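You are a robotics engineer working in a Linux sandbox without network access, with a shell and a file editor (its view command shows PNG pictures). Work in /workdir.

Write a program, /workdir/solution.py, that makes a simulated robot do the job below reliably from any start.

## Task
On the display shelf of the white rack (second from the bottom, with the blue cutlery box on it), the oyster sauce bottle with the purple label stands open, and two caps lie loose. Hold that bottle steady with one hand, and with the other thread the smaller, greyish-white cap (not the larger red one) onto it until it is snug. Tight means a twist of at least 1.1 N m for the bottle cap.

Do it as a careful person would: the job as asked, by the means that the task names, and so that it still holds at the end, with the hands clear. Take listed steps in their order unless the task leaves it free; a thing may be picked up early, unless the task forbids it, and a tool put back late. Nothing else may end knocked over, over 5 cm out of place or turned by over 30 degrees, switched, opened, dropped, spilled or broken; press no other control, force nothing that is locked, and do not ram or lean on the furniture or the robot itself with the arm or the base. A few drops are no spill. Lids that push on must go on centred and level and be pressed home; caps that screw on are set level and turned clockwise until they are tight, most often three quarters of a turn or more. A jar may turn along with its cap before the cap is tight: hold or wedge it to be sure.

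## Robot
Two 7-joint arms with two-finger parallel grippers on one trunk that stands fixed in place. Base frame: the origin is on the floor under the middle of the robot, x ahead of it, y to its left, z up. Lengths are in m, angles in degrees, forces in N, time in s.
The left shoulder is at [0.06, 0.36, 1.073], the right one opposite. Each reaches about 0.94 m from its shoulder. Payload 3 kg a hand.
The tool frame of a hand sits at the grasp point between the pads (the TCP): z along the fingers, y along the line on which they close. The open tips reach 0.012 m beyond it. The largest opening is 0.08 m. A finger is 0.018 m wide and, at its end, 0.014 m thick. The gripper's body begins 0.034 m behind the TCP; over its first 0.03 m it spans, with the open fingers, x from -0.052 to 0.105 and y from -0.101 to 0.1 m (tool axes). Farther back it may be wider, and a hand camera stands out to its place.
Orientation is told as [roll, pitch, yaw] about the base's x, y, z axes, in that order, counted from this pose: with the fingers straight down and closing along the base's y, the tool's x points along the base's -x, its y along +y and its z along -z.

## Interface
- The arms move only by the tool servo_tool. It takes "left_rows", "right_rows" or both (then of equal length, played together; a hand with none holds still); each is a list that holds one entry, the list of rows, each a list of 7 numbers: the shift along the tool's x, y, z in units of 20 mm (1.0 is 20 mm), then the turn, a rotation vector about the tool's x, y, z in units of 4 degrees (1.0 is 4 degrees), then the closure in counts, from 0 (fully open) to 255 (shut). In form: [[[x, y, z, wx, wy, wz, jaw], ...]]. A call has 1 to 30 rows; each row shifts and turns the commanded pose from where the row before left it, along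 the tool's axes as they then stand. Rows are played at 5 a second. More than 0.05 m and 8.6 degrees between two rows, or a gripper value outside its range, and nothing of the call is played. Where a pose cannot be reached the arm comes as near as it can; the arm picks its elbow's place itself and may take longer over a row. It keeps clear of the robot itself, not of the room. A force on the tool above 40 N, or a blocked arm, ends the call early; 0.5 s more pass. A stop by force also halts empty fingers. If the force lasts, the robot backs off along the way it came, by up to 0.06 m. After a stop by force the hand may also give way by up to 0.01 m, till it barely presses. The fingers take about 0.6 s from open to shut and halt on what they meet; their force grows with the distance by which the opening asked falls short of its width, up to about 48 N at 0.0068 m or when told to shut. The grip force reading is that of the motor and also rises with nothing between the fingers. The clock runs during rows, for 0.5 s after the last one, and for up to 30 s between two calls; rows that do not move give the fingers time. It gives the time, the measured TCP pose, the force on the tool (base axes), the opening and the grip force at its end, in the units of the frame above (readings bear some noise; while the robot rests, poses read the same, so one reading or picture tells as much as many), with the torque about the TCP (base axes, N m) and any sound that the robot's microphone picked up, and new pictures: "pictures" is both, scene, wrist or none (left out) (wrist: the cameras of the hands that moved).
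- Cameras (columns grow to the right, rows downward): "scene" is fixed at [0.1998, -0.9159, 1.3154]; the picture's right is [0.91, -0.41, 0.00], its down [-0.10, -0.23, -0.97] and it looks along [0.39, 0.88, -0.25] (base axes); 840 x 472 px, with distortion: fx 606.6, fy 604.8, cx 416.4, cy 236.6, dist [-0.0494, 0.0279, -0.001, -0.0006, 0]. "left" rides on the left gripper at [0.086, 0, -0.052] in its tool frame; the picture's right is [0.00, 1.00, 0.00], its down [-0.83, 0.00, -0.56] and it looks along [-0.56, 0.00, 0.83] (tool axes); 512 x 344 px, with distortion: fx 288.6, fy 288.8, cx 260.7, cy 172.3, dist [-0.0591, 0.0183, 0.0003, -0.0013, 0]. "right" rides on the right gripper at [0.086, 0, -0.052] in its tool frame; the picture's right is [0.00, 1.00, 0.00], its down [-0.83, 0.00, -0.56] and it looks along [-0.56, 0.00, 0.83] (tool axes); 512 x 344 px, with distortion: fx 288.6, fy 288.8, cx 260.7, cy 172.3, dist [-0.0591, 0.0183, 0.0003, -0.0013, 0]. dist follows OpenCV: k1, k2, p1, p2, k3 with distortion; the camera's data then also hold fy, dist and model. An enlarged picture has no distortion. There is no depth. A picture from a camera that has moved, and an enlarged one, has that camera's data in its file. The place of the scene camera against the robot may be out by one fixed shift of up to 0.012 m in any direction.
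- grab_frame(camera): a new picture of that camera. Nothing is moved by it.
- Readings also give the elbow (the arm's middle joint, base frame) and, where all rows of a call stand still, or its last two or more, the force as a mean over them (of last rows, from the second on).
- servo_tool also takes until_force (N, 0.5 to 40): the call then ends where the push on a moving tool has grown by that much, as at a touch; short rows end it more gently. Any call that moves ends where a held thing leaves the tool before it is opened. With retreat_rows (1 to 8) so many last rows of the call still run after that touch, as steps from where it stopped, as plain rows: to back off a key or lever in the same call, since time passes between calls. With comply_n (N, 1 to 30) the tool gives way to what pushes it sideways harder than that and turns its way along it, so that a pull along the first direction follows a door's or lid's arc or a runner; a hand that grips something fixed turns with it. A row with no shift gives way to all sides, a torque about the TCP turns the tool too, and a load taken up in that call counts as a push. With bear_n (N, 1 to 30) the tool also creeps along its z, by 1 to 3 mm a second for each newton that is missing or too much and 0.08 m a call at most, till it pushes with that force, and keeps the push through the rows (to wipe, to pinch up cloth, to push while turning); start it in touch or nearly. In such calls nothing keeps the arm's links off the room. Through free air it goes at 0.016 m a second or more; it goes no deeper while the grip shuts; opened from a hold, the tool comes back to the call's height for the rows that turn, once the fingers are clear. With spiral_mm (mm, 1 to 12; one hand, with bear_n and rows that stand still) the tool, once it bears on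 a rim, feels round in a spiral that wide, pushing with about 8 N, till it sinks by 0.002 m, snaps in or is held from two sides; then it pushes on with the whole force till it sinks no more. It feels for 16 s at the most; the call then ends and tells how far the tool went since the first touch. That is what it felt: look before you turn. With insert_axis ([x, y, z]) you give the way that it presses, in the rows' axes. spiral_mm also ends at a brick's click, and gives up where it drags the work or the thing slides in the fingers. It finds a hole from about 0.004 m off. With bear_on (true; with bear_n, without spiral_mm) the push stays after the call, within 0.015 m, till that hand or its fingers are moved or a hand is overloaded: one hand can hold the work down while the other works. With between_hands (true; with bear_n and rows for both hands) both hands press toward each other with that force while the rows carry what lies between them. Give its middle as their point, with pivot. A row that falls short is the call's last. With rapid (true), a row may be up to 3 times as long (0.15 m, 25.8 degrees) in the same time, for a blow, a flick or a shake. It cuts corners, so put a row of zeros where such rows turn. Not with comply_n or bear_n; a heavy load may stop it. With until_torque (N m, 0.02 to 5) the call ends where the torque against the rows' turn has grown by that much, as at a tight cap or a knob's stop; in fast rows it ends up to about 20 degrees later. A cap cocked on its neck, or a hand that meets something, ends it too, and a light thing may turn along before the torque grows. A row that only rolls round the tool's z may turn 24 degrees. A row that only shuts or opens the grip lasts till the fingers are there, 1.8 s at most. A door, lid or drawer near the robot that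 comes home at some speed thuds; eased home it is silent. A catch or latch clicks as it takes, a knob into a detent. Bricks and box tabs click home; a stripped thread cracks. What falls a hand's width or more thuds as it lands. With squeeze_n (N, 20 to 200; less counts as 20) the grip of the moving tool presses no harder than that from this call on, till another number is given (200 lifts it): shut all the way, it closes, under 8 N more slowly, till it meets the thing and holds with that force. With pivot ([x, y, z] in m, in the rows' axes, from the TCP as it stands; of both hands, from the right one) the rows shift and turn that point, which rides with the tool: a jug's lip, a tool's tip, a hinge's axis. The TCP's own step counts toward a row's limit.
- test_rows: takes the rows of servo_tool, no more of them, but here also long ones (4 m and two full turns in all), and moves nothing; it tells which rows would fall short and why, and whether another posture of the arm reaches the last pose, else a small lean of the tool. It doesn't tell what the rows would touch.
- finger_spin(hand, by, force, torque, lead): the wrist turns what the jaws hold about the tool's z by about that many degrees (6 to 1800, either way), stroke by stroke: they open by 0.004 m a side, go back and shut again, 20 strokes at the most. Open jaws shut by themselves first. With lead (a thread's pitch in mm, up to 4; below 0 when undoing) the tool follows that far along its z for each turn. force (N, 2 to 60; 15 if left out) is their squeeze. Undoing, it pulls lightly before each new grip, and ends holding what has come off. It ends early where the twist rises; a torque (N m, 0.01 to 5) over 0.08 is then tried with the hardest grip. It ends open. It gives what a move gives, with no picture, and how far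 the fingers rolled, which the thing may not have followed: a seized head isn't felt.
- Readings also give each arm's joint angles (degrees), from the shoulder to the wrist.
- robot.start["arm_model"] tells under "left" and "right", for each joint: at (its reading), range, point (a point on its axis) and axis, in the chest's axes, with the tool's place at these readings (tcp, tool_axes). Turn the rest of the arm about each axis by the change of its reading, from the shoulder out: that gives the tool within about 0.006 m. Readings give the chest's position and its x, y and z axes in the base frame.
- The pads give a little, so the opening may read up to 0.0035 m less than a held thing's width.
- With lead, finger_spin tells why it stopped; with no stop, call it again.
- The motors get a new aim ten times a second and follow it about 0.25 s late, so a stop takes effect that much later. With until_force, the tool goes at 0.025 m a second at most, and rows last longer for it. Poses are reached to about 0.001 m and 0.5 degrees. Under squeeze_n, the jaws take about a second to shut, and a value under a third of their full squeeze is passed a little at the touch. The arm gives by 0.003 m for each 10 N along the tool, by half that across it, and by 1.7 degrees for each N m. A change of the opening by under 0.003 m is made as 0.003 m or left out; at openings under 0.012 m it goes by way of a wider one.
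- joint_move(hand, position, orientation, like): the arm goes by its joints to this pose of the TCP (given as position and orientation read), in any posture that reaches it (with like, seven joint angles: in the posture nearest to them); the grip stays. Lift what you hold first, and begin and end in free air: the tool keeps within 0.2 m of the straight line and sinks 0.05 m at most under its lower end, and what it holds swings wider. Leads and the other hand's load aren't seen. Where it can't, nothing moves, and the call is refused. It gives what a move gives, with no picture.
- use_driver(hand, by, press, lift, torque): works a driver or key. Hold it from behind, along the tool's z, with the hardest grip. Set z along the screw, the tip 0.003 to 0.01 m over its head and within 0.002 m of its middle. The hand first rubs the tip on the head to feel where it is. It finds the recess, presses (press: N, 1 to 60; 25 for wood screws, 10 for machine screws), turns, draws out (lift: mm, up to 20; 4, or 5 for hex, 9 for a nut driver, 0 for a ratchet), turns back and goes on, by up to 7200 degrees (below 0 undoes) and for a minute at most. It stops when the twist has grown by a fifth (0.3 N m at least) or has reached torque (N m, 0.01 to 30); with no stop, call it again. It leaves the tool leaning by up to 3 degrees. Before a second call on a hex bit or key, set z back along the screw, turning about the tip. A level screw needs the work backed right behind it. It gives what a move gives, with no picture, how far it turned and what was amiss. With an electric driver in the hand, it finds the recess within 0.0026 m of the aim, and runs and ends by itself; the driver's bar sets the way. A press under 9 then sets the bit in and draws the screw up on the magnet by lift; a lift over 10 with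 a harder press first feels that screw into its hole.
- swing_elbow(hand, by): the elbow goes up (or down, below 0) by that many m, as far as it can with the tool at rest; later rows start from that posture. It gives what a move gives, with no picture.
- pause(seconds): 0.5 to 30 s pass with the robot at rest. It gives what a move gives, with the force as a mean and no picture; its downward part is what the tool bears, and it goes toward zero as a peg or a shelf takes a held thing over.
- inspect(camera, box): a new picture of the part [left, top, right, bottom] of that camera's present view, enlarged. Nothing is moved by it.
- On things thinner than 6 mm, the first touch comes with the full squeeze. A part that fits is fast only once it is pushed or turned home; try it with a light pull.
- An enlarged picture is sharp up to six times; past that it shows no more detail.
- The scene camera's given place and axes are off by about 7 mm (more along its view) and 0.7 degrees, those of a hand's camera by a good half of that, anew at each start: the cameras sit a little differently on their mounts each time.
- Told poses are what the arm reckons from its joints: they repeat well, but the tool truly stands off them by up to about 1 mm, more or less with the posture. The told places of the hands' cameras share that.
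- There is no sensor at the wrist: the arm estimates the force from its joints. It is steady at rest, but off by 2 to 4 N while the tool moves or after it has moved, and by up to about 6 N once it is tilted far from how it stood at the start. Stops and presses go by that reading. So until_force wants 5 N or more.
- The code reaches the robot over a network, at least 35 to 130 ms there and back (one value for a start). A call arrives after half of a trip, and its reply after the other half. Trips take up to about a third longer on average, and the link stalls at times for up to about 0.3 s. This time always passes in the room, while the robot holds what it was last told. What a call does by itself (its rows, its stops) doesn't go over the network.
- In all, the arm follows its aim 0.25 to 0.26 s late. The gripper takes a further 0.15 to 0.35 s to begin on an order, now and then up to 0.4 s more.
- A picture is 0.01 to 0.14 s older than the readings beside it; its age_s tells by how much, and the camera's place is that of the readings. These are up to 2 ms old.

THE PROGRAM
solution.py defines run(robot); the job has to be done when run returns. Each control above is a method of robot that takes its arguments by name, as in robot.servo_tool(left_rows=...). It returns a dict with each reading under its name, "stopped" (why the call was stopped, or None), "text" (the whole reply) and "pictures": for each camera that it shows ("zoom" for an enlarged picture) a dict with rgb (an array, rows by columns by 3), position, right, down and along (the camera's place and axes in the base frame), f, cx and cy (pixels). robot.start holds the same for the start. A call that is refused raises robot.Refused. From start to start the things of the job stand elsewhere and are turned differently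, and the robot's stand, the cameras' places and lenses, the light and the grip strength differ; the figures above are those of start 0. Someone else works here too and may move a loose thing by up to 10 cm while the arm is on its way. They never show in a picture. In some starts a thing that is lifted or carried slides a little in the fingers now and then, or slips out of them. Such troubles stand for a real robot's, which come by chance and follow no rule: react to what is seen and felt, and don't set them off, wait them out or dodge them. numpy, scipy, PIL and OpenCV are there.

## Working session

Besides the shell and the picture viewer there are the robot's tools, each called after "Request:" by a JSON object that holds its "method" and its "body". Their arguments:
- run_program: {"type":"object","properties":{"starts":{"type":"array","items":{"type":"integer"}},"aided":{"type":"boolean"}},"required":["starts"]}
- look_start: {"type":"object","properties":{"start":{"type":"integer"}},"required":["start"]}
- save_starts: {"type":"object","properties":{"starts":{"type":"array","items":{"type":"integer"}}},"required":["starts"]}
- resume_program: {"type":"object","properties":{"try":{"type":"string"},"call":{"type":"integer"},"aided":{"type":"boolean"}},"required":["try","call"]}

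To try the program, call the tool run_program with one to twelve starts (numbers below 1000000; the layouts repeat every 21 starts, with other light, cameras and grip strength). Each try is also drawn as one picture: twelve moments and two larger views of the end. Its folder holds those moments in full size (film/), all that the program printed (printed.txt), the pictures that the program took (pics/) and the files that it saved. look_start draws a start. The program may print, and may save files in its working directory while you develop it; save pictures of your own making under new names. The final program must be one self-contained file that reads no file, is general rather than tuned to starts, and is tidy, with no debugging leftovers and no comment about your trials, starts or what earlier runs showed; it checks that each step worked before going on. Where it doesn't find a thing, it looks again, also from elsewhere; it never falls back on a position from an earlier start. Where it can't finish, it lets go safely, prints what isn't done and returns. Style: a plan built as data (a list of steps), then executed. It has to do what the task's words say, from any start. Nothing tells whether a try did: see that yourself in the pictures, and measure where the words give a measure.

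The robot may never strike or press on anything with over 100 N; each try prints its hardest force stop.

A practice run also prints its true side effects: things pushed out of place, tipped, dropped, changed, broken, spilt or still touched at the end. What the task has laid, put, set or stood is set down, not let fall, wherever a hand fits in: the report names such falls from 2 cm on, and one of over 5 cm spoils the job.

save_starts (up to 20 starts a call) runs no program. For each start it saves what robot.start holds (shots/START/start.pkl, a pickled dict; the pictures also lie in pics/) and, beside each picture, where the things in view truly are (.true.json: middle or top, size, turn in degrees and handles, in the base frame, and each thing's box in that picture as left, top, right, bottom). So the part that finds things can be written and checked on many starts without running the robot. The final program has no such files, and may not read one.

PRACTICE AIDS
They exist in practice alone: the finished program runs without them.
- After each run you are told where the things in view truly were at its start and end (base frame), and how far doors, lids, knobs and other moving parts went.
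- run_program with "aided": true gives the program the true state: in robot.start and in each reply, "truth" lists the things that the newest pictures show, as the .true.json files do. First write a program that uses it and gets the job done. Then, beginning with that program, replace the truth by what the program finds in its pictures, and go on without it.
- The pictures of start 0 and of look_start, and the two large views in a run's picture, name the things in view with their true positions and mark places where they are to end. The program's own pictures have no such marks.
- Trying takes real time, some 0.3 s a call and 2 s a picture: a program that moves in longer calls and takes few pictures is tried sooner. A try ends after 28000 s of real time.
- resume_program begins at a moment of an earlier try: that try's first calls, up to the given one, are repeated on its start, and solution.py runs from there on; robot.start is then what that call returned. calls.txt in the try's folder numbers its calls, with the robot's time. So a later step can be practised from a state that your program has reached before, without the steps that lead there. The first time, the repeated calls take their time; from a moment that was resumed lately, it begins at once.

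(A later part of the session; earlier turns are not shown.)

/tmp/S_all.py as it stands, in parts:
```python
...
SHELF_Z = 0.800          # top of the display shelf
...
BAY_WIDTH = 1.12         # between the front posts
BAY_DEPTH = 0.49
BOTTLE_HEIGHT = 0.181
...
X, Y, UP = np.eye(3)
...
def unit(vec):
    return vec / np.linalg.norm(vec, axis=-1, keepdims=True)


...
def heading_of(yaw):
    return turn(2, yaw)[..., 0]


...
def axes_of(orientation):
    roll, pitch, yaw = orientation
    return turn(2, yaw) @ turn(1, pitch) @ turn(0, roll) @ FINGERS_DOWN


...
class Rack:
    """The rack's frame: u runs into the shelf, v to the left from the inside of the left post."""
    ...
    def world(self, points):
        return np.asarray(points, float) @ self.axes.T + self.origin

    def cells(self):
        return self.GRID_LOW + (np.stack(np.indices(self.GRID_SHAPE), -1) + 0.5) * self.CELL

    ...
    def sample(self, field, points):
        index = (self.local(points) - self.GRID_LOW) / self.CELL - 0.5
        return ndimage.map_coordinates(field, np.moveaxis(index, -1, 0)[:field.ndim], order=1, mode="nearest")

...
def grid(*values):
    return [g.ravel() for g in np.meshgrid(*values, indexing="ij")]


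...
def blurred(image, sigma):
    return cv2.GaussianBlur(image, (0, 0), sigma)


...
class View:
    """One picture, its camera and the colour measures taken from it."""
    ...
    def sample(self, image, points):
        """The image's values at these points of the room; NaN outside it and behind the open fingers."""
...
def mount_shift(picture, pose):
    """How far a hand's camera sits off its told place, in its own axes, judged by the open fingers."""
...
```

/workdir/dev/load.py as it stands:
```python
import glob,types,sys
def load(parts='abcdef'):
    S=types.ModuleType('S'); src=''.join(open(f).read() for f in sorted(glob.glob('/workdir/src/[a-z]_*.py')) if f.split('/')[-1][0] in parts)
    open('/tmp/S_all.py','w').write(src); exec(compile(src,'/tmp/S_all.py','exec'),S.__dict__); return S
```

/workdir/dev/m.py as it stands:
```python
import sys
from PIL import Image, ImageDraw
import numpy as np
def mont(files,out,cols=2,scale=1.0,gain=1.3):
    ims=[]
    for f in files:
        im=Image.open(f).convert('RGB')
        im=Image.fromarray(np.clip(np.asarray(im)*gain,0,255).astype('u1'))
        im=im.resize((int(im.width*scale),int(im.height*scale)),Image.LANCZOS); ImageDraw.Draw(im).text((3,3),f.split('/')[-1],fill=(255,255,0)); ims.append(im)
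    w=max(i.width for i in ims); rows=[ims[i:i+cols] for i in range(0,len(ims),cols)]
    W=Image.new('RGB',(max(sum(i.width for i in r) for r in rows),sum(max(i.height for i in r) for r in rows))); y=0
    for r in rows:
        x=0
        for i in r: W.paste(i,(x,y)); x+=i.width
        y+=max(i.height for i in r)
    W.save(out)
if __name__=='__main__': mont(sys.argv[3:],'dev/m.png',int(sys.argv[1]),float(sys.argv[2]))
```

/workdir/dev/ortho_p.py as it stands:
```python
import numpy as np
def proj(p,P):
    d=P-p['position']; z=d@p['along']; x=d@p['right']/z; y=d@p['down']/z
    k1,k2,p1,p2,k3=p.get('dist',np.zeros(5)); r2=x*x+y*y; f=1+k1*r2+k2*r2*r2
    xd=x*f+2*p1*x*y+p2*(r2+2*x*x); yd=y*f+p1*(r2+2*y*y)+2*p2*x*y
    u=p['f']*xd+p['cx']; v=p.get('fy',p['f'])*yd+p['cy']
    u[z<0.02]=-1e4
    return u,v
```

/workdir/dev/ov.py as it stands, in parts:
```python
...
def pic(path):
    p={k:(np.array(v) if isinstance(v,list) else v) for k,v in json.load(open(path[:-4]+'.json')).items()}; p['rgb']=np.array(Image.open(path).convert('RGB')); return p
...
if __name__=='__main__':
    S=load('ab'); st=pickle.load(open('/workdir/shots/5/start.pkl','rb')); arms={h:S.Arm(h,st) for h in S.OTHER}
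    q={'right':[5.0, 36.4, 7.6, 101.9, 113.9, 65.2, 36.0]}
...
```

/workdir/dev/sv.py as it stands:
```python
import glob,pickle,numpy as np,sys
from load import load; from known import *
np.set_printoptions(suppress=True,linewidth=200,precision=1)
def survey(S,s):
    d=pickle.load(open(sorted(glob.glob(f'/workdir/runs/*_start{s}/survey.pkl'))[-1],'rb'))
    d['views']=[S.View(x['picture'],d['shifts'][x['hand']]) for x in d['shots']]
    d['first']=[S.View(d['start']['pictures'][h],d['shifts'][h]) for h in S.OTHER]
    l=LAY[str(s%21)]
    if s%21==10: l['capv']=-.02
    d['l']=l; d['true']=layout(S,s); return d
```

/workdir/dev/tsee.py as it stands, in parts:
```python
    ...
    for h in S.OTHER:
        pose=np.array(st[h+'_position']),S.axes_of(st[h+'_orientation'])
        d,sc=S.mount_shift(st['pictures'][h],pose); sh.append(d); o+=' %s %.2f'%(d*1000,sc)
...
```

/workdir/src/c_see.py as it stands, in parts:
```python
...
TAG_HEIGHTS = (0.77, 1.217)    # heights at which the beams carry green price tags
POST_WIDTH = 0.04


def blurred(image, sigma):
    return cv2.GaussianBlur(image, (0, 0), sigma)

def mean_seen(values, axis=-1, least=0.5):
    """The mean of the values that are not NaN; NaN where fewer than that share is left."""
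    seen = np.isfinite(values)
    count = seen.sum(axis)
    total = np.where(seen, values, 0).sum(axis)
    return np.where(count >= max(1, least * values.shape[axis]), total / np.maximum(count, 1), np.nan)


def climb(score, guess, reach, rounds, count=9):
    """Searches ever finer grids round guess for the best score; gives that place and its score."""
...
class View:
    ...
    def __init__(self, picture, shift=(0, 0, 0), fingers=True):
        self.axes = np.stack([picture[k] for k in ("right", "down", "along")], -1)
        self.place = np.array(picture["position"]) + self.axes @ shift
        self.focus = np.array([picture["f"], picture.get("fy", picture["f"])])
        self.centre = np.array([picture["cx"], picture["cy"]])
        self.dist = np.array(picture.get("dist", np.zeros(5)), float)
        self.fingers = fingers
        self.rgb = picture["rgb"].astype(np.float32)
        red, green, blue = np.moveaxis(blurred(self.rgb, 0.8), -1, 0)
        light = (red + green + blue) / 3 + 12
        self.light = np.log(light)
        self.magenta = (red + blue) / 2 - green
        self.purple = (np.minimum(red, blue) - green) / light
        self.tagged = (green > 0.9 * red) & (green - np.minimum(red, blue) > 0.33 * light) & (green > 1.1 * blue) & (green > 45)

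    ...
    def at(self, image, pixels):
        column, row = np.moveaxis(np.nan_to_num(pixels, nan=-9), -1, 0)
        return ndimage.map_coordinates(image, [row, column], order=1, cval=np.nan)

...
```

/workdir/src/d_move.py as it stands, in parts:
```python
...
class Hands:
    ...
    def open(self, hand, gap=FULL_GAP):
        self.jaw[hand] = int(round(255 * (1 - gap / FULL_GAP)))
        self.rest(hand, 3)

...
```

View /workdir/dev/m.png

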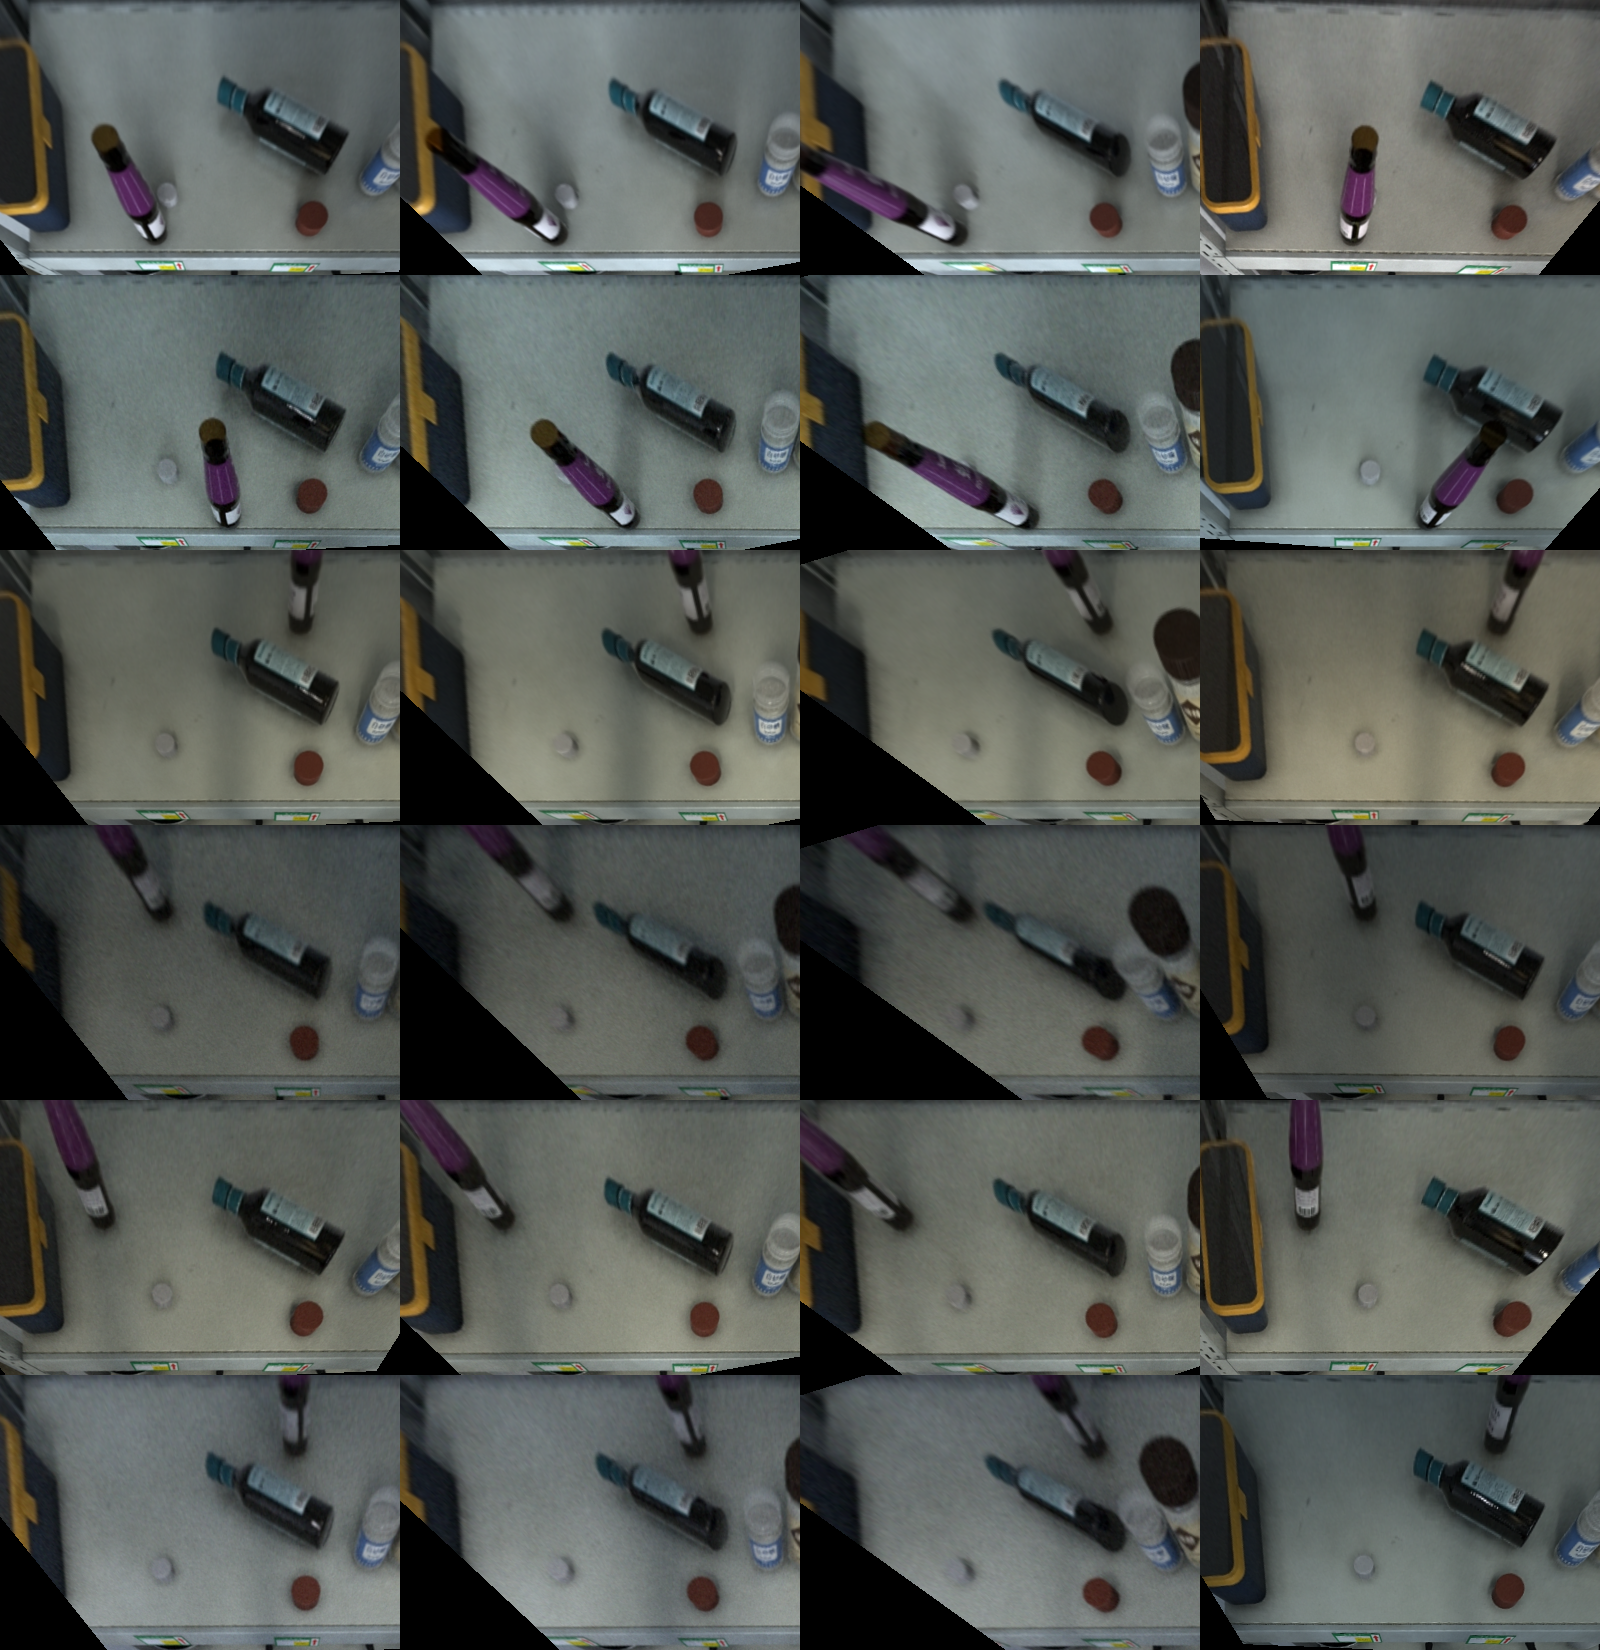

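```bash
cd /workdir; cat > dev/t3.py <<'E'
from sv import *
import cv2
np.set_printoptions(precision=3)
S=load('abc')
for s in range(21,42):
    d=survey(S,s); rack,foot,cap=d['true']; o=''
    for w in (d['views'][1],d['views'][4]):
        disc=cap+[0,0,.013]+np.concatenate([r*S.heading_of(np.arange(0,360,20.)) for r in (.003,.007,.011)])
        ring=cap+[0,0,.007]+np.concatenate([r*S.heading_of(np.arange(0,360,10.)) for r in (.034,.04)])
        f=lambda p:np.log(np.array([np.nanmedian(w.sample(w.rgb[...,c],p)) for c in range(3)])+1)
        a,b=f(disc),f(ring); e=a-b
        noise=np.std((w.magenta-S.blurred(w.magenta,4))[100:200,200:300].clip(-8,8))
        o+=' shelf %s cap L %+.2f R-G %+.3f B-G %+.3f noise %.1f |'%(np.exp(b).round().astype(int),e.mean(),e[0]-e[1],e[2]-e[1],noise)
    print(s,o)
E
cd dev; python3 t3.py
```

```text
21  shelf [66 68 67] cap L +0.18 R-G -0.000 B-G +0.045 noise 0.6 | shelf [78 48 73] cap L -0.12 R-G +0.236 B-G +0.236 noise 1.6 |
22  shelf [82 93 95] cap L -0.03 R-G +0.024 B-G +0.062 noise 1.1 | shelf [ 96 107 106] cap L -0.04 R-G +0.027 B-G +0.064 noise 1.8 |
23  shelf [89 99 97] cap L -0.01 R-G +0.018 B-G +0.063 noise 1.3 | shelf [ 98 106 103] cap L +0.01 R-G +0.019 B-G +0.060 noise 0.4 |
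24  shelf [114 112  98] cap L -0.00 R-G +0.019 B-G +0.062 noise 1.7 | shelf [106 103  88] cap L +0.01 R-G +0.025 B-G +0.058 noise 0.9 |
25  shelf [82 93 93] cap L -0.03 R-G +0.026 B-G +0.060 noise 1.3 | shelf [66 75 74] cap L -0.04 R-G +0.026 B-G +0.059 noise 0.3 |
26  shelf [ 99 107  99] cap L -0.02 R-G +0.020 B-G +0.061 noise 1.8 | shelf [109 118 109] cap L -0.04 R-G +0.023 B-G +0.054 noise 1.2 |
27  shelf [94 92 78] cap L -0.02 R-G +0.022 B-G +0.062 noise 0.8 | shelf [102  98  83] cap L -0.02 R-G +0.024 B-G +0.066 noise 1.0 |
28  shelf [ 95 100  91] cap L +0.01 R-G +0.023 B-G +0.056 noise 2.2 | shelf [85 85 77] cap L -0.03 R-G +0.006 B-G +0.038 noise 0.7 |
29  shelf [83 93 91] cap L -0.03 R-G +0.025 B-G +0.062 noise 0.6 | shelf [89 99 95] cap L +0.00 R-G +0.035 B-G +0.060 noise 0.8 |
30  shelf [65 67 62] cap L +0.02 R-G +0.028 B-G +0.068 noise 0.7 | shelf [57 60 55] cap L +0.01 R-G +0.031 B-G +0.069 noise 0.5 |
31  shelf [109 115 109] cap L -0.03 R-G +0.025 B-G +0.058 noise 0.9 | shelf [90 96 91] cap L -0.03 R-G +0.023 B-G +0.054 noise 1.1 |
32  shelf [83 88 89] cap L +0.01 R-G +0.025 B-G +0.063 noise 0.7 | shelf [84 91 93] cap L -0.04 R-G +0.024 B-G +0.057 noise 1.8 |
33  shelf [92 94 84] cap L -0.01 R-G +0.023 B-G +0.072 noise 0.7 | shelf [96 98 88] cap L -0.02 R-G +0.024 B-G +0.059 noise 1.1 |
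34  shelf [74 79 77] cap L -0.04 R-G +0.017 B-G +0.051 noise 0.4 | shelf [86 94 91] cap L -0.03 R-G +0.028 B-G +0.066 noise 1.8 |
35  shelf [87 88 78] cap L -0.01 R-G +0.022 B-G +0.064 noise 0.6 | shelf [110 106  89] cap L -0.01 R-G +0.031 B-G +0.068 noise 0.5 |
36  shelf [125 132 133] cap L -0.00 R-G +0.028 B-G +0.063 noise 1.0 | shelf [103 111 113] cap L -0.00 R-G +0.022 B-G +0.058 noise 0.8 |
37  shelf [74 89 89] cap L -0.01 R-G +0.026 B-G +0.067 noise 1.5 | shelf [88 96 89] cap L -0.01 R-G +0.031 B-G +0.070 noise 1.9 |
38  shelf [68 81 86] cap L +0.02 R-G +0.023 B-G +0.059 noise 1.0 | shelf [65 70 72] cap L -0.01 R-G +0.026 B-G +0.071 noise 0.3 |
39  shelf [ 95 100 100] cap L -0.00 R-G +0.021 B-G +0.068 noise 0.8 | shelf [87 94 91] cap L -0.01 R-G +0.022 B-G +0.061 noise 0.5 |
40  shelf [94 93 86] cap L +0.01 R-G +0.025 B-G +0.072 noise 0.6 | shelf [90 96 97] cap L -0.02 R-G +0.025 B-G +0.070 noise 0.6 |
41  shelf [80 53 80] cap L -0.12 R-G +0.294 B-G +0.290 noise 1.3 | shelf [64 67 63] cap L +0.01 R-G +0.020 B-G +0.050 noise 0.3 |
```

```bash
cd /workdir; ls runs/008_start5/pics/*.png runs/009_start5/pics/*.png | xargs -n1 basename | tr '\n' ' '; python3 dev/m.py 3 1 $(ls runs/008_start5/pics/*_{right,left}.png | sort | sed -n '3,11p')
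```

```text
000_left.png 000_right.png 000_scene.png 001_scene.png 002_zoom.png 015_right.png 017_right.png 019_right.png 022_right.png 025_right.png 026_left.png 030_right.png 033_right.png 040_right.png 042_right.png 044_right.png 048_right.png 050_right.png 055_right.png 056_right.png 057_zoom.png 058_scene.png 059_zoom.png 060_left.png 062_right.png 063_scene.png 064_zoom.png 
```

View /workdir/dev/m.png

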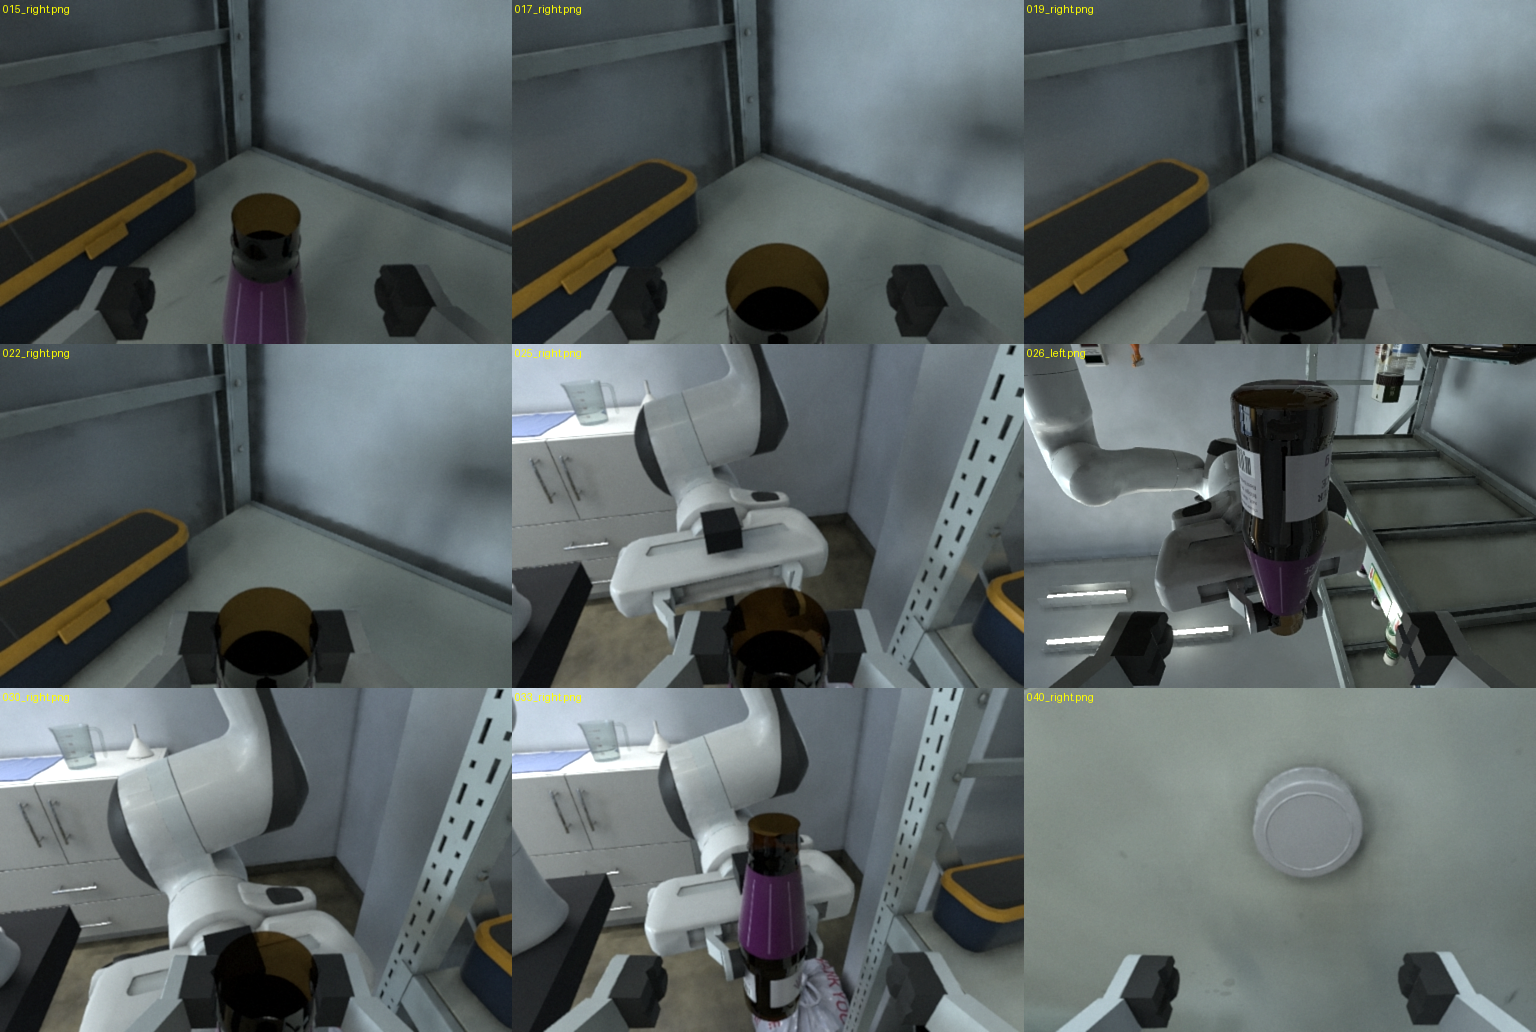

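```bash
cd /workdir; cat > dev/t4.py <<'E'
from sv import *
import cv2
from PIL import Image
from scipy import optimize
S=load('abc'); UP=S.UP
def sc(w,foot,p,px):
    off,z0,z1,r0,r1=p
    t=np.linspace(.1,.9,14); z=z0+(z1-z0)*t; r=r0+(r1-r0)*t
    tow=S.unit((w.place-foot)*[1,1,0]); side=np.cross(UP,tow); f=foot+off*side
    d=px*np.linalg.norm(w.place-foot-.12*UP)/289
    pts=[f+z[:,None]*UP+s*r[:,None]*side for s in (1,-1)]; nrm=[np.tile(s*side,(14,1)) for s in (1,-1)]
    a=np.radians(np.linspace(-50,50,9))[:,None]; arc=np.cos(a)*tow+np.sin(a)*side
    pts+=[f+z0*UP+r0*arc,f+z1*UP+r1*arc]; nrm+=[np.tile(-UP*1.3,(9,1)),np.tile(UP*1.3,(9,1))]
    pts=np.concatenate(pts); nrm=np.concatenate(nrm); im=w.im
    return np.mean(w.sample(im,pts-d*nrm)-w.sample(im,pts+d*nrm))
R=[]
for s in range(21,42):
    d=survey(S,s); rack,foot,cap=d['true']
    for w in d['views']:
        w.im=np.clip(w.purple,0,.25)
        if np.linalg.norm(w.place-foot)>.72: continue
        p=np.array([0,.095,.153,.0225,.017])
        if not sc(w,foot,p,3)>.08: continue
        for px in (3,1.5,1):
            p=optimize.minimize(lambda x:-np.nan_to_num(sc(w,foot,x/1000,px)),p*1000,method='Powell',options=dict(xtol=.02,ftol=1e-4)).x/1000
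        R.append(np.r_[p*1000,sc(w,foot,p,1)*100])
R=np.array(R); print(len(R)); print(np.percentile(R,[10,25,50,75,90],axis=0)); print(np.percentile(R[:,2]-R[:,1],[10,50,90]))
d=survey(S,27);w=d['views'][1]; v=survey(S,30)['views'][4]
Image.fromarray(np.hstack([np.clip(x.purple*500+100,0,255) for x in (w,v)]).astype('u1')).save('m.png')
E
cd dev; python3 t4.py
```

```text
82
[[ -3.   80.2 151.5  23.2  13.3  14.1]
 [ -1.4  82.  153.2  24.9  14.   15.5]
 [  0.5  85.3 154.9  25.7  14.7  17.9]
 [  1.9  88.8 156.6  26.4  15.1  19.3]
 [  3.2 102.2 157.8  26.8  15.6  20.3]]
[52.5 70.1 73.2]
```

View /workdir/dev/m.png

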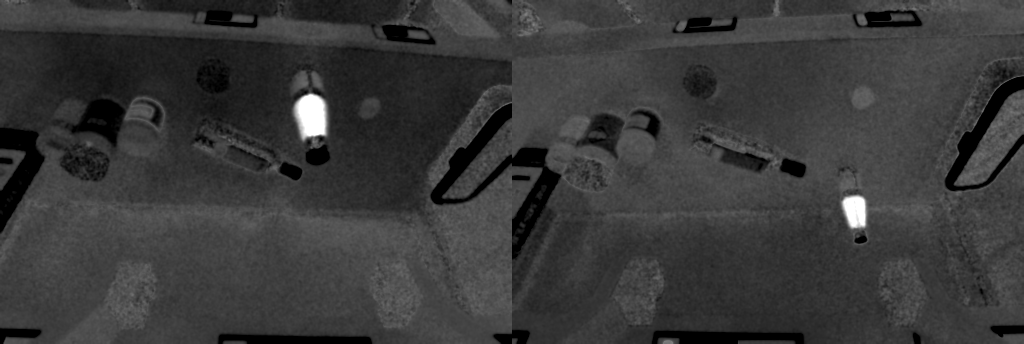

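```bash
cd /workdir; grep -n "\[" runs/008_start5/printed.txt | grep bottle | cut -c1-150 | head -12; cat > dev/t5.py <<'E'
from sv import *
import cv2
from PIL import Image
from ov import pic
S=load('abc'); UP=S.UP
st=pickle.load(open('/workdir/shots/5/start.pkl','rb'))
sh={h:S.mount_shift(st['pictures'][h],(np.array(st[h+'_position']),S.axes_of(st[h+'_orientation'])))[0] for h in S.OTHER}
out=[]
for f,foot in [('008_start5/pics/015_right',[.859,-.056,.8]),('008_start5/pics/033_right',[.45,.101,.839]),('008_start5/pics/026_left',[.45,.101,.839])]:
    w=S.View(pic('/workdir/runs/'+f+'.png'),sh[f.split('_')[-1]],fingers=False); foot=np.array(foot)
    tow=S.unit((w.place-foot)*[1,1,0]); side=np.cross(UP,tow); print(w.place-foot)
    z,x=np.meshgrid(np.arange(.21,-.02,-.00025),np.arange(-.05,.05,.00025),indexing='ij')
    pts=foot+z[...,None]*UP+x[...,None]*side
    im=np.clip(np.stack([np.nan_to_num(w.sample(w.rgb[...,c],pts)) for c in range(3)],-1)*1.8,0,255).astype('u1')
    for k in range(0,21):
        r=int((.21-k*.01)/.00025); im[r,::4]=(255,255,0); cv2.putText(im,str(k*10),(0,r),0,.4,(255,255,0))
    for k in range(0,400,40): im[::4,k]=(255,255,0)
    out.append(im)
Image.fromarray(np.hstack(out)).save('m.png')
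E
cd dev; python3 t5.py
```

```text
5:  [pre] t=22 bottle ([0.859, -0.056, 0.89], 44.0, 0) cap ([0.77, -0.07, 0.807], -90.0, 0)
7:  [at] t=24 bottle ([0.859, -0.056, 0.89], 44.0, 0) cap ([0.77, -0.07, 0.807], -90.0, 0)
9:  [shut] t=27 bottle ([0.859, -0.056, 0.891], 44.0, 0) cap ([0.77, -0.07, 0.807], -90.0, 0)
11:  [lift] t=28 bottle ([0.858, -0.056, 0.9], 45.0, 0) cap ([0.77, -0.07, 0.807], -90.0, 0)
13:  [bench] t=34 bottle ([0.45, 0.101, 0.929], 85.0, 0) cap ([0.736, -0.053, 0.807], -115.0, 0)
14:  [bench] t=34 bottle ([0.45, 0.101, 0.929], 85.0, 0) cap ([0.736, -0.053, 0.807], -115.0, 0)
18:  [both] t=40 bottle ([0.45, 0.1, 0.929], 85.0, 1) cap ([0.736, -0.053, 0.807], -115.0, 0)
20:  [released] t=43 bottle ([0.45, 0.1, 0.929], 85.0, 1) cap ([0.736, -0.053, 0.807], -115.0, 0)
22:  [over cap] t=53 bottle ([0.45, 0.101, 0.929], 85.0, 1) cap ([0.736, -0.053, 0.807], -115.0, 0)
[-0.1 -0.1  0.3]
[-0.  -0.2  0.3]
[-0.   0.2 -0. ]
```

View /workdir/dev/m.png

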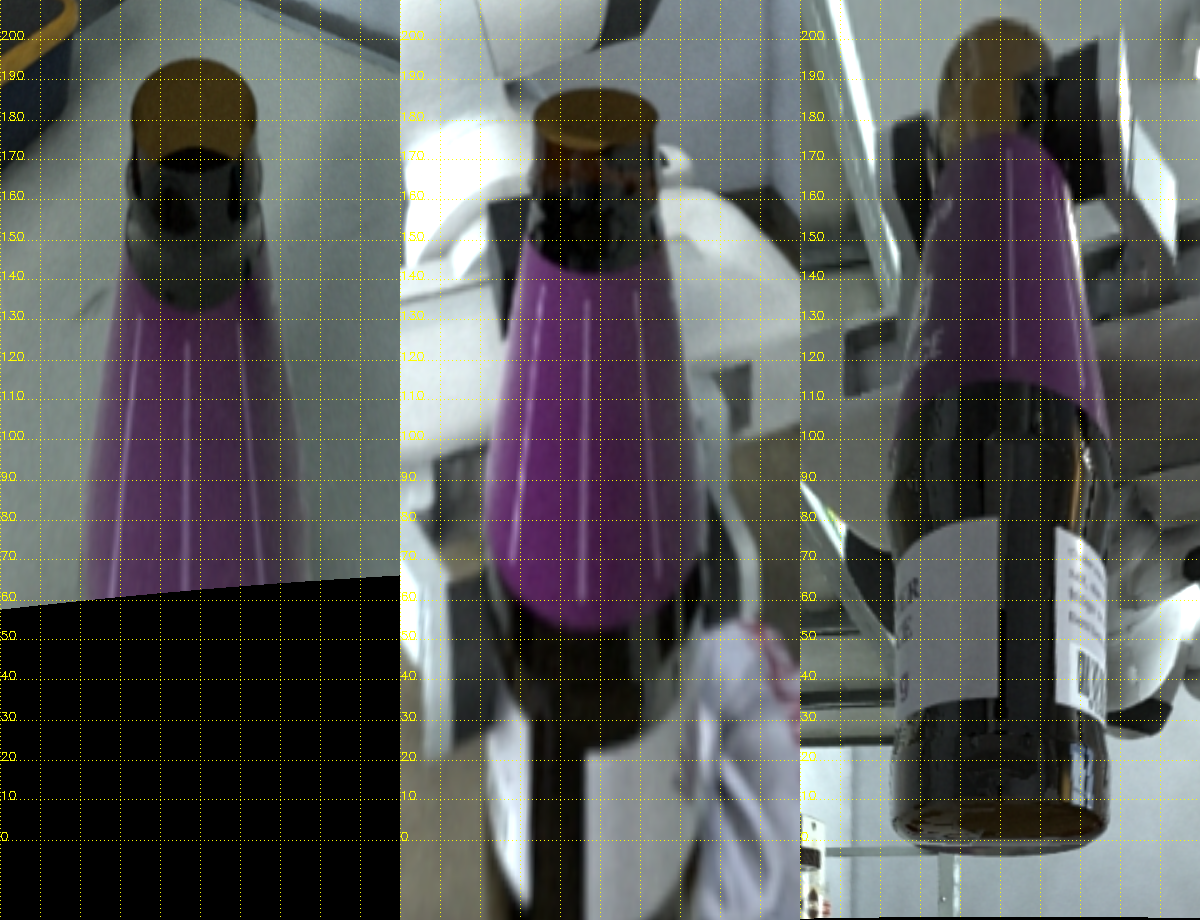

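```bash
cd /workdir/dev; cat > t6.py <<'E'
from sv import *
from ov import pic
np.set_printoptions(precision=4)
S=load('abc')
st=pickle.load(open('/workdir/shots/5/start.pkl','rb'))
sh={h:S.mount_shift(st['pictures'][h],(np.array(st[h+'_position']),S.axes_of(st[h+'_orientation'])))[0] for h in S.OTHER}
for f,foot,obs in [('008_start5/pics/015_right',[.859,-.056,.8],[(.1325,.0165),(.1955,-.0157)]),('008_start5/pics/033_right',[.45,.101,.839],[(.142,.0165),(.052,.027),(.1875,-.0157)]),('008_start5/pics/026_left',[.45,.101,.839],[(.177,.0165),(.1145,.027),(.2055,.0157)])]:
    w=S.View(pic('/workdir/runs/'+f+'.png'),sh[f.split('_')[-1]],fingers=False); c=w.place-foot; D=np.hypot(*c[:2])
    print(c,[round(c[2]+(za-c[2])*(D-r)/D,4) for za,r in obs])
E
python3 t6.py
```

```text
[-0.0777 -0.0579  0.2714] [np.float64(0.1562), np.float64(0.1832)]
[-0.0296 -0.1515  0.2594] [np.float64(0.1546), np.float64(0.0883), np.float64(0.1802)]
[-0.0163  0.1514 -0.0264] [np.float64(0.155), np.float64(0.0895), np.float64(0.1816)]
```

```bash
cd /workdir; python3 dev/m.py 3 1 runs/009_start5/pics/0{44,55,62}_right.png runs/009_start5/pics/060_left.png runs/009_start5/pics/057_zoom.png
```

```text
(no output)
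```

View /workdir/dev/m.png

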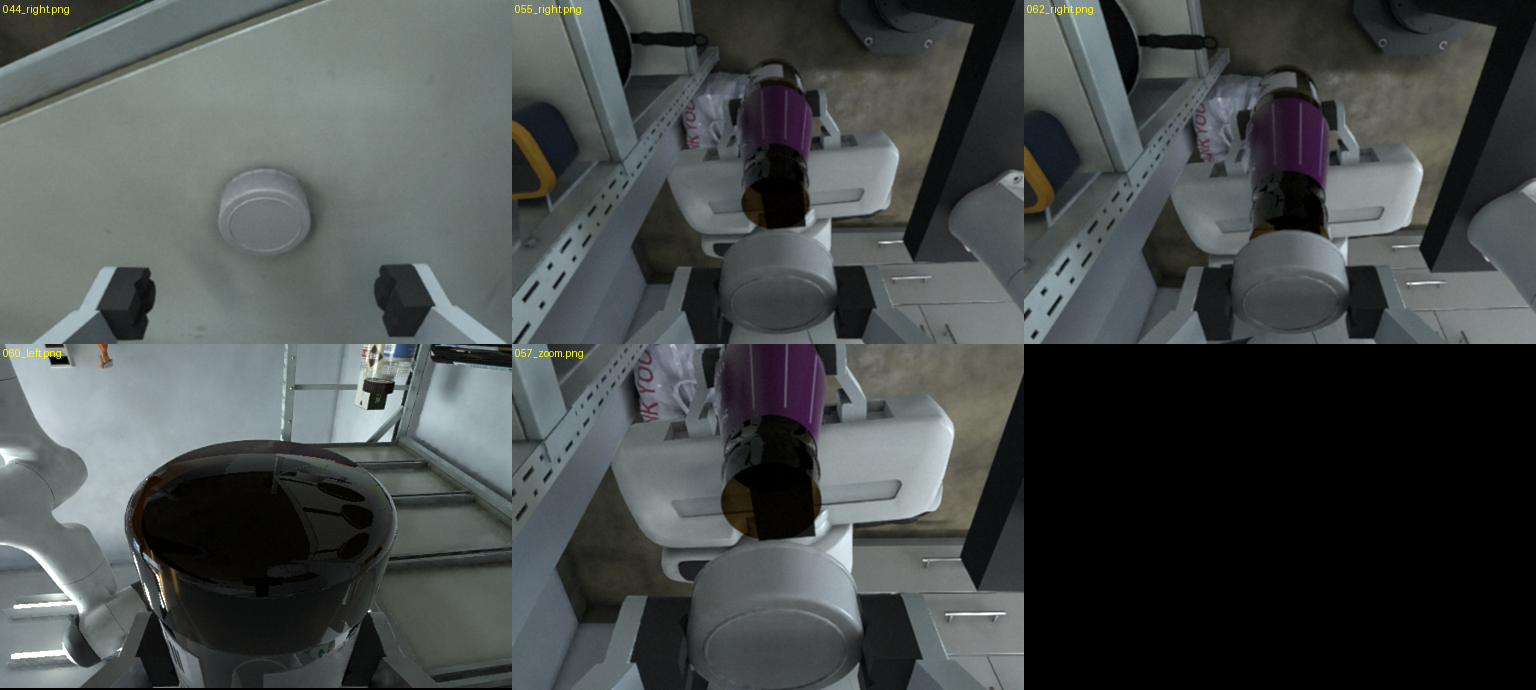

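```bash
cd /workdir; python3 - <<'E'
s=open('src/c_see.py').read()
s=s.replace("""        self.magenta = (red + blue) / 2 - green
        self.purple = (np.minimum(red, blue) - green) / light
""","""        self.redder, self.bluer = (red - green) / light, (blue - green) / light
        self.purple = np.clip(np.minimum(self.redder, self.bluer), 0.03, 0.22)
""")
s=s.replace("""POST_WIDTH = 0.04
""","""POST_WIDTH = 0.04
CONE_HEIGHTS, CONE_RADII = (0.089, 0.155), (0.026, 0.016)   # the bottle's purple collar
MOUTH_RADIUS = 0.0157
CAP_TINT = 0.056               # how much more lilac the cap is than the shelf
""")
s+='''

def bottle_outline():
    """Points on the bottle's outline with their outward normals, in the axes sideways, toward the eye, up."""
    def arc(height, radius, angles):
        return heading_of(90 + angles) * radius + height * UP

    def flanks(heights, radii):
        return [(side * r * X + z * UP, side * X) for z, r in zip(heights, radii) for side in (1, -1)]

    share, front = np.linspace(0.06, 0.94, 12), np.linspace(-50, 50, 7)
    collar = flanks(np.interp(share, (0, 1), CONE_HEIGHTS), np.interp(share, (0, 1), CONE_RADII))
    for height, radius, way in zip(CONE_HEIGHTS, CONE_RADII, (-UP, UP)):
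        collar += [(point, 1.3 * way) for point in arc(height, radius, front)]
    rim = [(point, (point - BOTTLE_HEIGHT * UP) / MOUTH_RADIUS + 0.5 * UP * abs(point[1]) / MOUTH_RADIUS)
           for point in arc(BOTTLE_HEIGHT, MOUTH_RADIUS, np.linspace(90, 270, 14))]
    return np.array(collar), np.array(rim)


COLLAR_OUTLINE, RIM_OUTLINE = bottle_outline()


def bottle_match(views, mouths, ups, width):
    """How well bottles with these mouths and axes fit the pictures; 1 is a clear outline all round."""
    matches = []
    for view in views:
        sideways = unit(np.cross(view.place - mouths, ups))
        axes = np.stack([sideways, np.cross(ups, sideways), ups + 0 * sideways], -2)
        feet = mouths - BOTTLE_HEIGHT * ups
        reach = width * np.linalg.norm(view.place - mouths, axis=-1)[:, None, None] / view.focus[0]
        contrasts = []
        for image, full, outline in ((view.purple, 0.19, COLLAR_OUTLINE), (-view.light, 0.8, RIM_OUTLINE)):
            points, normals = feet[:, None] + outline[:, 0] @ axes, outline[:, 1] @ axes
            step = view.sample(image, points - reach * normals) - view.sample(image, points + reach * normals)
            contrasts.append(np.clip(step / full, -0.3, 1))
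        matches.append(mean_seen(np.concatenate(contrasts, -1), least=0.4))
    return mean_seen(np.array(matches), 0, 0.3)


def find_bottle(views, rack):
    """The foot of the bottle that stands on the shelf, or None."""
    u, v = grid(np.arange(0, BAY_DEPTH, 0.004), np.arange(-BAY_WIDTH, 0, 0.004))
    mouths = rack.world(np.column_stack([u, v, SHELF_Z + BOTTLE_HEIGHT + 0 * u]))
    collar = np.array([view.sample(view.purple, mouths - 0.045 * UP) for view in views])
    mouths = mouths[np.nan_to_num(mean_seen(collar, 0, 0.3)) > 0.12]
    if not len(mouths):
        return None
    mouth = mouths[np.nan_to_num(bottle_match(views, mouths, UP, 4)).argmax()]
    place, match = climb(lambda tries: bottle_match(views, np.insert(tries, 2, mouth[2], 1), UP, 2), mouth[:2], [0.008] * 2, 3)
    return np.append(place, SHELF_Z), match


def shelf_tones(view, rack):
    """The shelf's own lightness and tints in this picture."""
    spots = rack.cells()[10::2, ::2, 0] * [1, 1, 0] + SHELF_Z * UP
    pixels = view.pixels(rack.world(spots[:, :][:24].reshape(-1, 3)))
    return [np.nanmedian(view.at(image, pixels)) for image in (view.light, view.redder, view.bluer)]


def things_in(view, rack):
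    """The pixels that show something other than the plain shelf or wall."""
    light, redder, bluer = [blurred(image, 1.2) - tone for image, tone in
                            zip((view.light, view.redder, view.bluer), shelf_tones(view, rack))]
    coloured = (np.abs(redder) > 0.13) | (bluer < -0.12) | (bluer > 0.26)
    edged = np.abs(np.gradient(light, axis=1)) > 0.03
    things = cv2.morphologyEx((coloured | edged | (light < -0.75)).astype(np.uint8), cv2.MORPH_CLOSE, np.ones((5, 13)))
    return cv2.morphologyEx(things, cv2.MORPH_OPEN, np.ones((5, 5)))
'''
open('src/c_see.py','w').write(s)
E
cd dev; cat > t7.py <<'E'
from sv import *
import time,cv2
from PIL import Image
S=load('abc'); rows=[]
for s in range(21,42):
    d=survey(S,s); _,foot,cap=d['true']; rack=S.Rack(d['yaw'],d['front'],d['l']['capv']+.28); t=time.time()
    f,m=S.find_bottle(d['views'],rack); o=''
    for w in d['views']:
        r=S.find_bottle([w],rack); o+=' - ' if r is None else ' %s%.2f'%((r[0]-foot)[:2]*1000,r[1])
    print(s,(f-foot)[:2]*1000,'%.2f'%m,o,'%.1fs'%(time.time()-t))
    if s in (23,28,30,35,39):
        row=[]
        for w in [d['views'][k] for k in (3,1,5)]:
            im=np.clip(w.rgb*1.4,0,255); th=S.things_in(w,rack)>0; im[th]=im[th]*.6+[100,0,0]; row.append(im)
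        rows.append(np.hstack(row))
Image.fromarray(np.vstack(rows).astype('u1')).save('m.png')
E
python3 t7.py 2>&1 | cut -c1-190
```

```text
21 [-2.   0.6] 0.62  [-10.5  12.7]0.82 [-4.1 -2.2]0.81 [-6.7 -4.5]0.82 [-7.7 -5.2]0.90 [-5.2  2. ]0.81 [-5.8  5.1]0.85 0.1s
22 [-0.6 -2.4] 0.92  [-4.5 -0.1]0.86 [ 1.  -3.5]0.96 [-1.6 -3.5]0.97 [-3.3 -4.6]0.94 [ 0.1 -1.1]0.96 [-1.  -2.5]0.95 0.1s
23 [-1.5 -0.3] 0.74  [-3.6 -4.1]0.96 [-1.6 -0.5]0.74 [-0.9 -0.1]0.77 [-1.2  0.5]0.71 [-1.6  0.2]0.66 [-1.2 -0.5]0.69 0.1s
24 [1.  1.1] 0.58  -  [-8.8 -0.4]0.91 [-5.  -2.9]0.90 [-4.2 -3.7]0.93 [4.  1.5]0.94 [4.1 0.3]0.88 0.1s
25 [ 0.2 -1.1] 0.81  [-0.9 -0.2]0.85 [ 1.1 -0.8]0.75 [ 0.3 -1.6]0.79 [ 0.7 -0.3]0.90 [-2.1 -0.4]0.76 [-0.1 -0.8]0.89 0.1s
26 [-3.9 -0.3] 0.81  [-5.   4.1]0.58 [-4.4 -0.8]0.93 [-6.2 -2.7]0.93 [-9.1 -5.8]0.90 [-2.4  0.6]0.94 [-3.9  1.2]0.95 0.1s
27 [-1.5 -2.1] 0.69  [-8.   1.7]0.82 [-1.  -1.7]0.68 [-0.9 -2.1]0.87 [-0.8 -3.3]0.85 [-2.4 -0.9]0.62 [-4.  -2.8]0.69 0.1s
28 [-3.4 -0.6] 0.81  [-2.2 -2.2]0.92 [-5.4 -1.1]0.89 [-6.1 -1.7]0.87 [-6.6 -4.6]0.96 [-1.8 -0.2]0.82 [-1.8 -0.6]0.83 0.1s
29 [1.4 4. ] 0.81  [3.7 2.1]0.81 [0.3 2.8]0.84 [-4.8  1.6]0.78 [-53.3 -47.4]0.27 [4.4 4.7]0.85 [2.9 3.7]0.89 0.1s
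30 [-8.4  2. ] 0.86  [-6.4 -0.1]0.95 [-6.2  5. ]0.95 [-1.5  3.5]0.97 [-104.2   -8.3]0.27 [-8.9 -1.3]0.97 [-7.1 -0.5]0.96 0.1s
31 [-4.5 -1.4] 0.70  -  [-0.6  1. ]0.93 [-2.2 -1.4]0.90 [-7.  -6.6]0.91 [-6.6 -1.5]0.89 [-10.1   2.5]0.86 0.1s
32 [-3.5  0.4] 0.84  [-2.8  1.1]0.78 [-4.9 -0.9]0.82 [-5.1 -2.5]0.89 [-4.9 -2.9]0.95 [-3.5  1.1]0.86 [-3.5  1.1]0.90 0.1s
33 [-5.4  2.1] 0.82  [-1.   0.5]0.94 [-0.7  5.8]0.97 [-1.8  7. ]0.91 [-3.1  9.4]1.00 [-3.4 -1. ]0.97 [-4.1  0.5]0.97 0.1s
34 [-2.8  1.6] 0.87  [-2.4 -1.1]0.90 [-0.1  2.9]0.92 [0.2 3.3]0.96 [-1.4  4.1]0.98 [-3.7  1.7]0.88 [-3.6  0. ]0.88 0.1s
35 [-8.1 -2.8] 0.68  [-75.4  72.9]0.26 [-11.   -3.1]0.90 [-13.   -5.6]0.92 [-14.6  -9.6]0.94 [-15.4   2.4]0.77 [-14.9   6.4]0.71 0.1s
36 [-9.1  4. ] 0.77  -  [-11.1   4. ]0.88 [-13.    1.5]0.90 [-13.7  -0.1]0.89 [-7.1  5.1]0.83 [-8.3  9.1]0.75 0.1s
37 [-5.8 -3. ] 0.73  -  [-3.9 -1.5]0.91 [-3.4 -2.3]0.92 [-7.1 -3.6]0.88 [-4.4 -5. ]0.90 [-5.9 -3.6]0.91 0.1s
38 [-1.4 -1. ] 0.67  [-3.   2.6]0.89 [1.  0.6]0.55 [-1.  -1.5]0.64 [-0.6 -1. ]0.86 [-4.1  0.1]0.59 [-3.  1.]0.75 0.1s
39 [-6.2  5.3] 0.74  [-50.6  50.1]0.31 [-10.1   4.7]0.82 [-11.8   2.3]0.83 [-16.4  -1.7]0.90 [-3.3  4.4]0.88 [-3.2  6.3]0.80 0.1s
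40 [-3.5 -6.6] 0.90  -  [-0.8 -6.5]0.93 [ 0.5 -6.5]0.93 [ 4.4 -3.1]0.95 [-5.6 -5.6]0.95 [-12.8  -2.3]1.00 0.1s
41 [-1.5  0.5] 0.57  [-5.6 13.5]0.95 [-4.5 -1.5]0.73 [-3.5 -2.1]0.74 [-3.5 -2.5]0.80 [-6.5  4.6]0.80 [-5.1  7.8]0.83 0.1s
```

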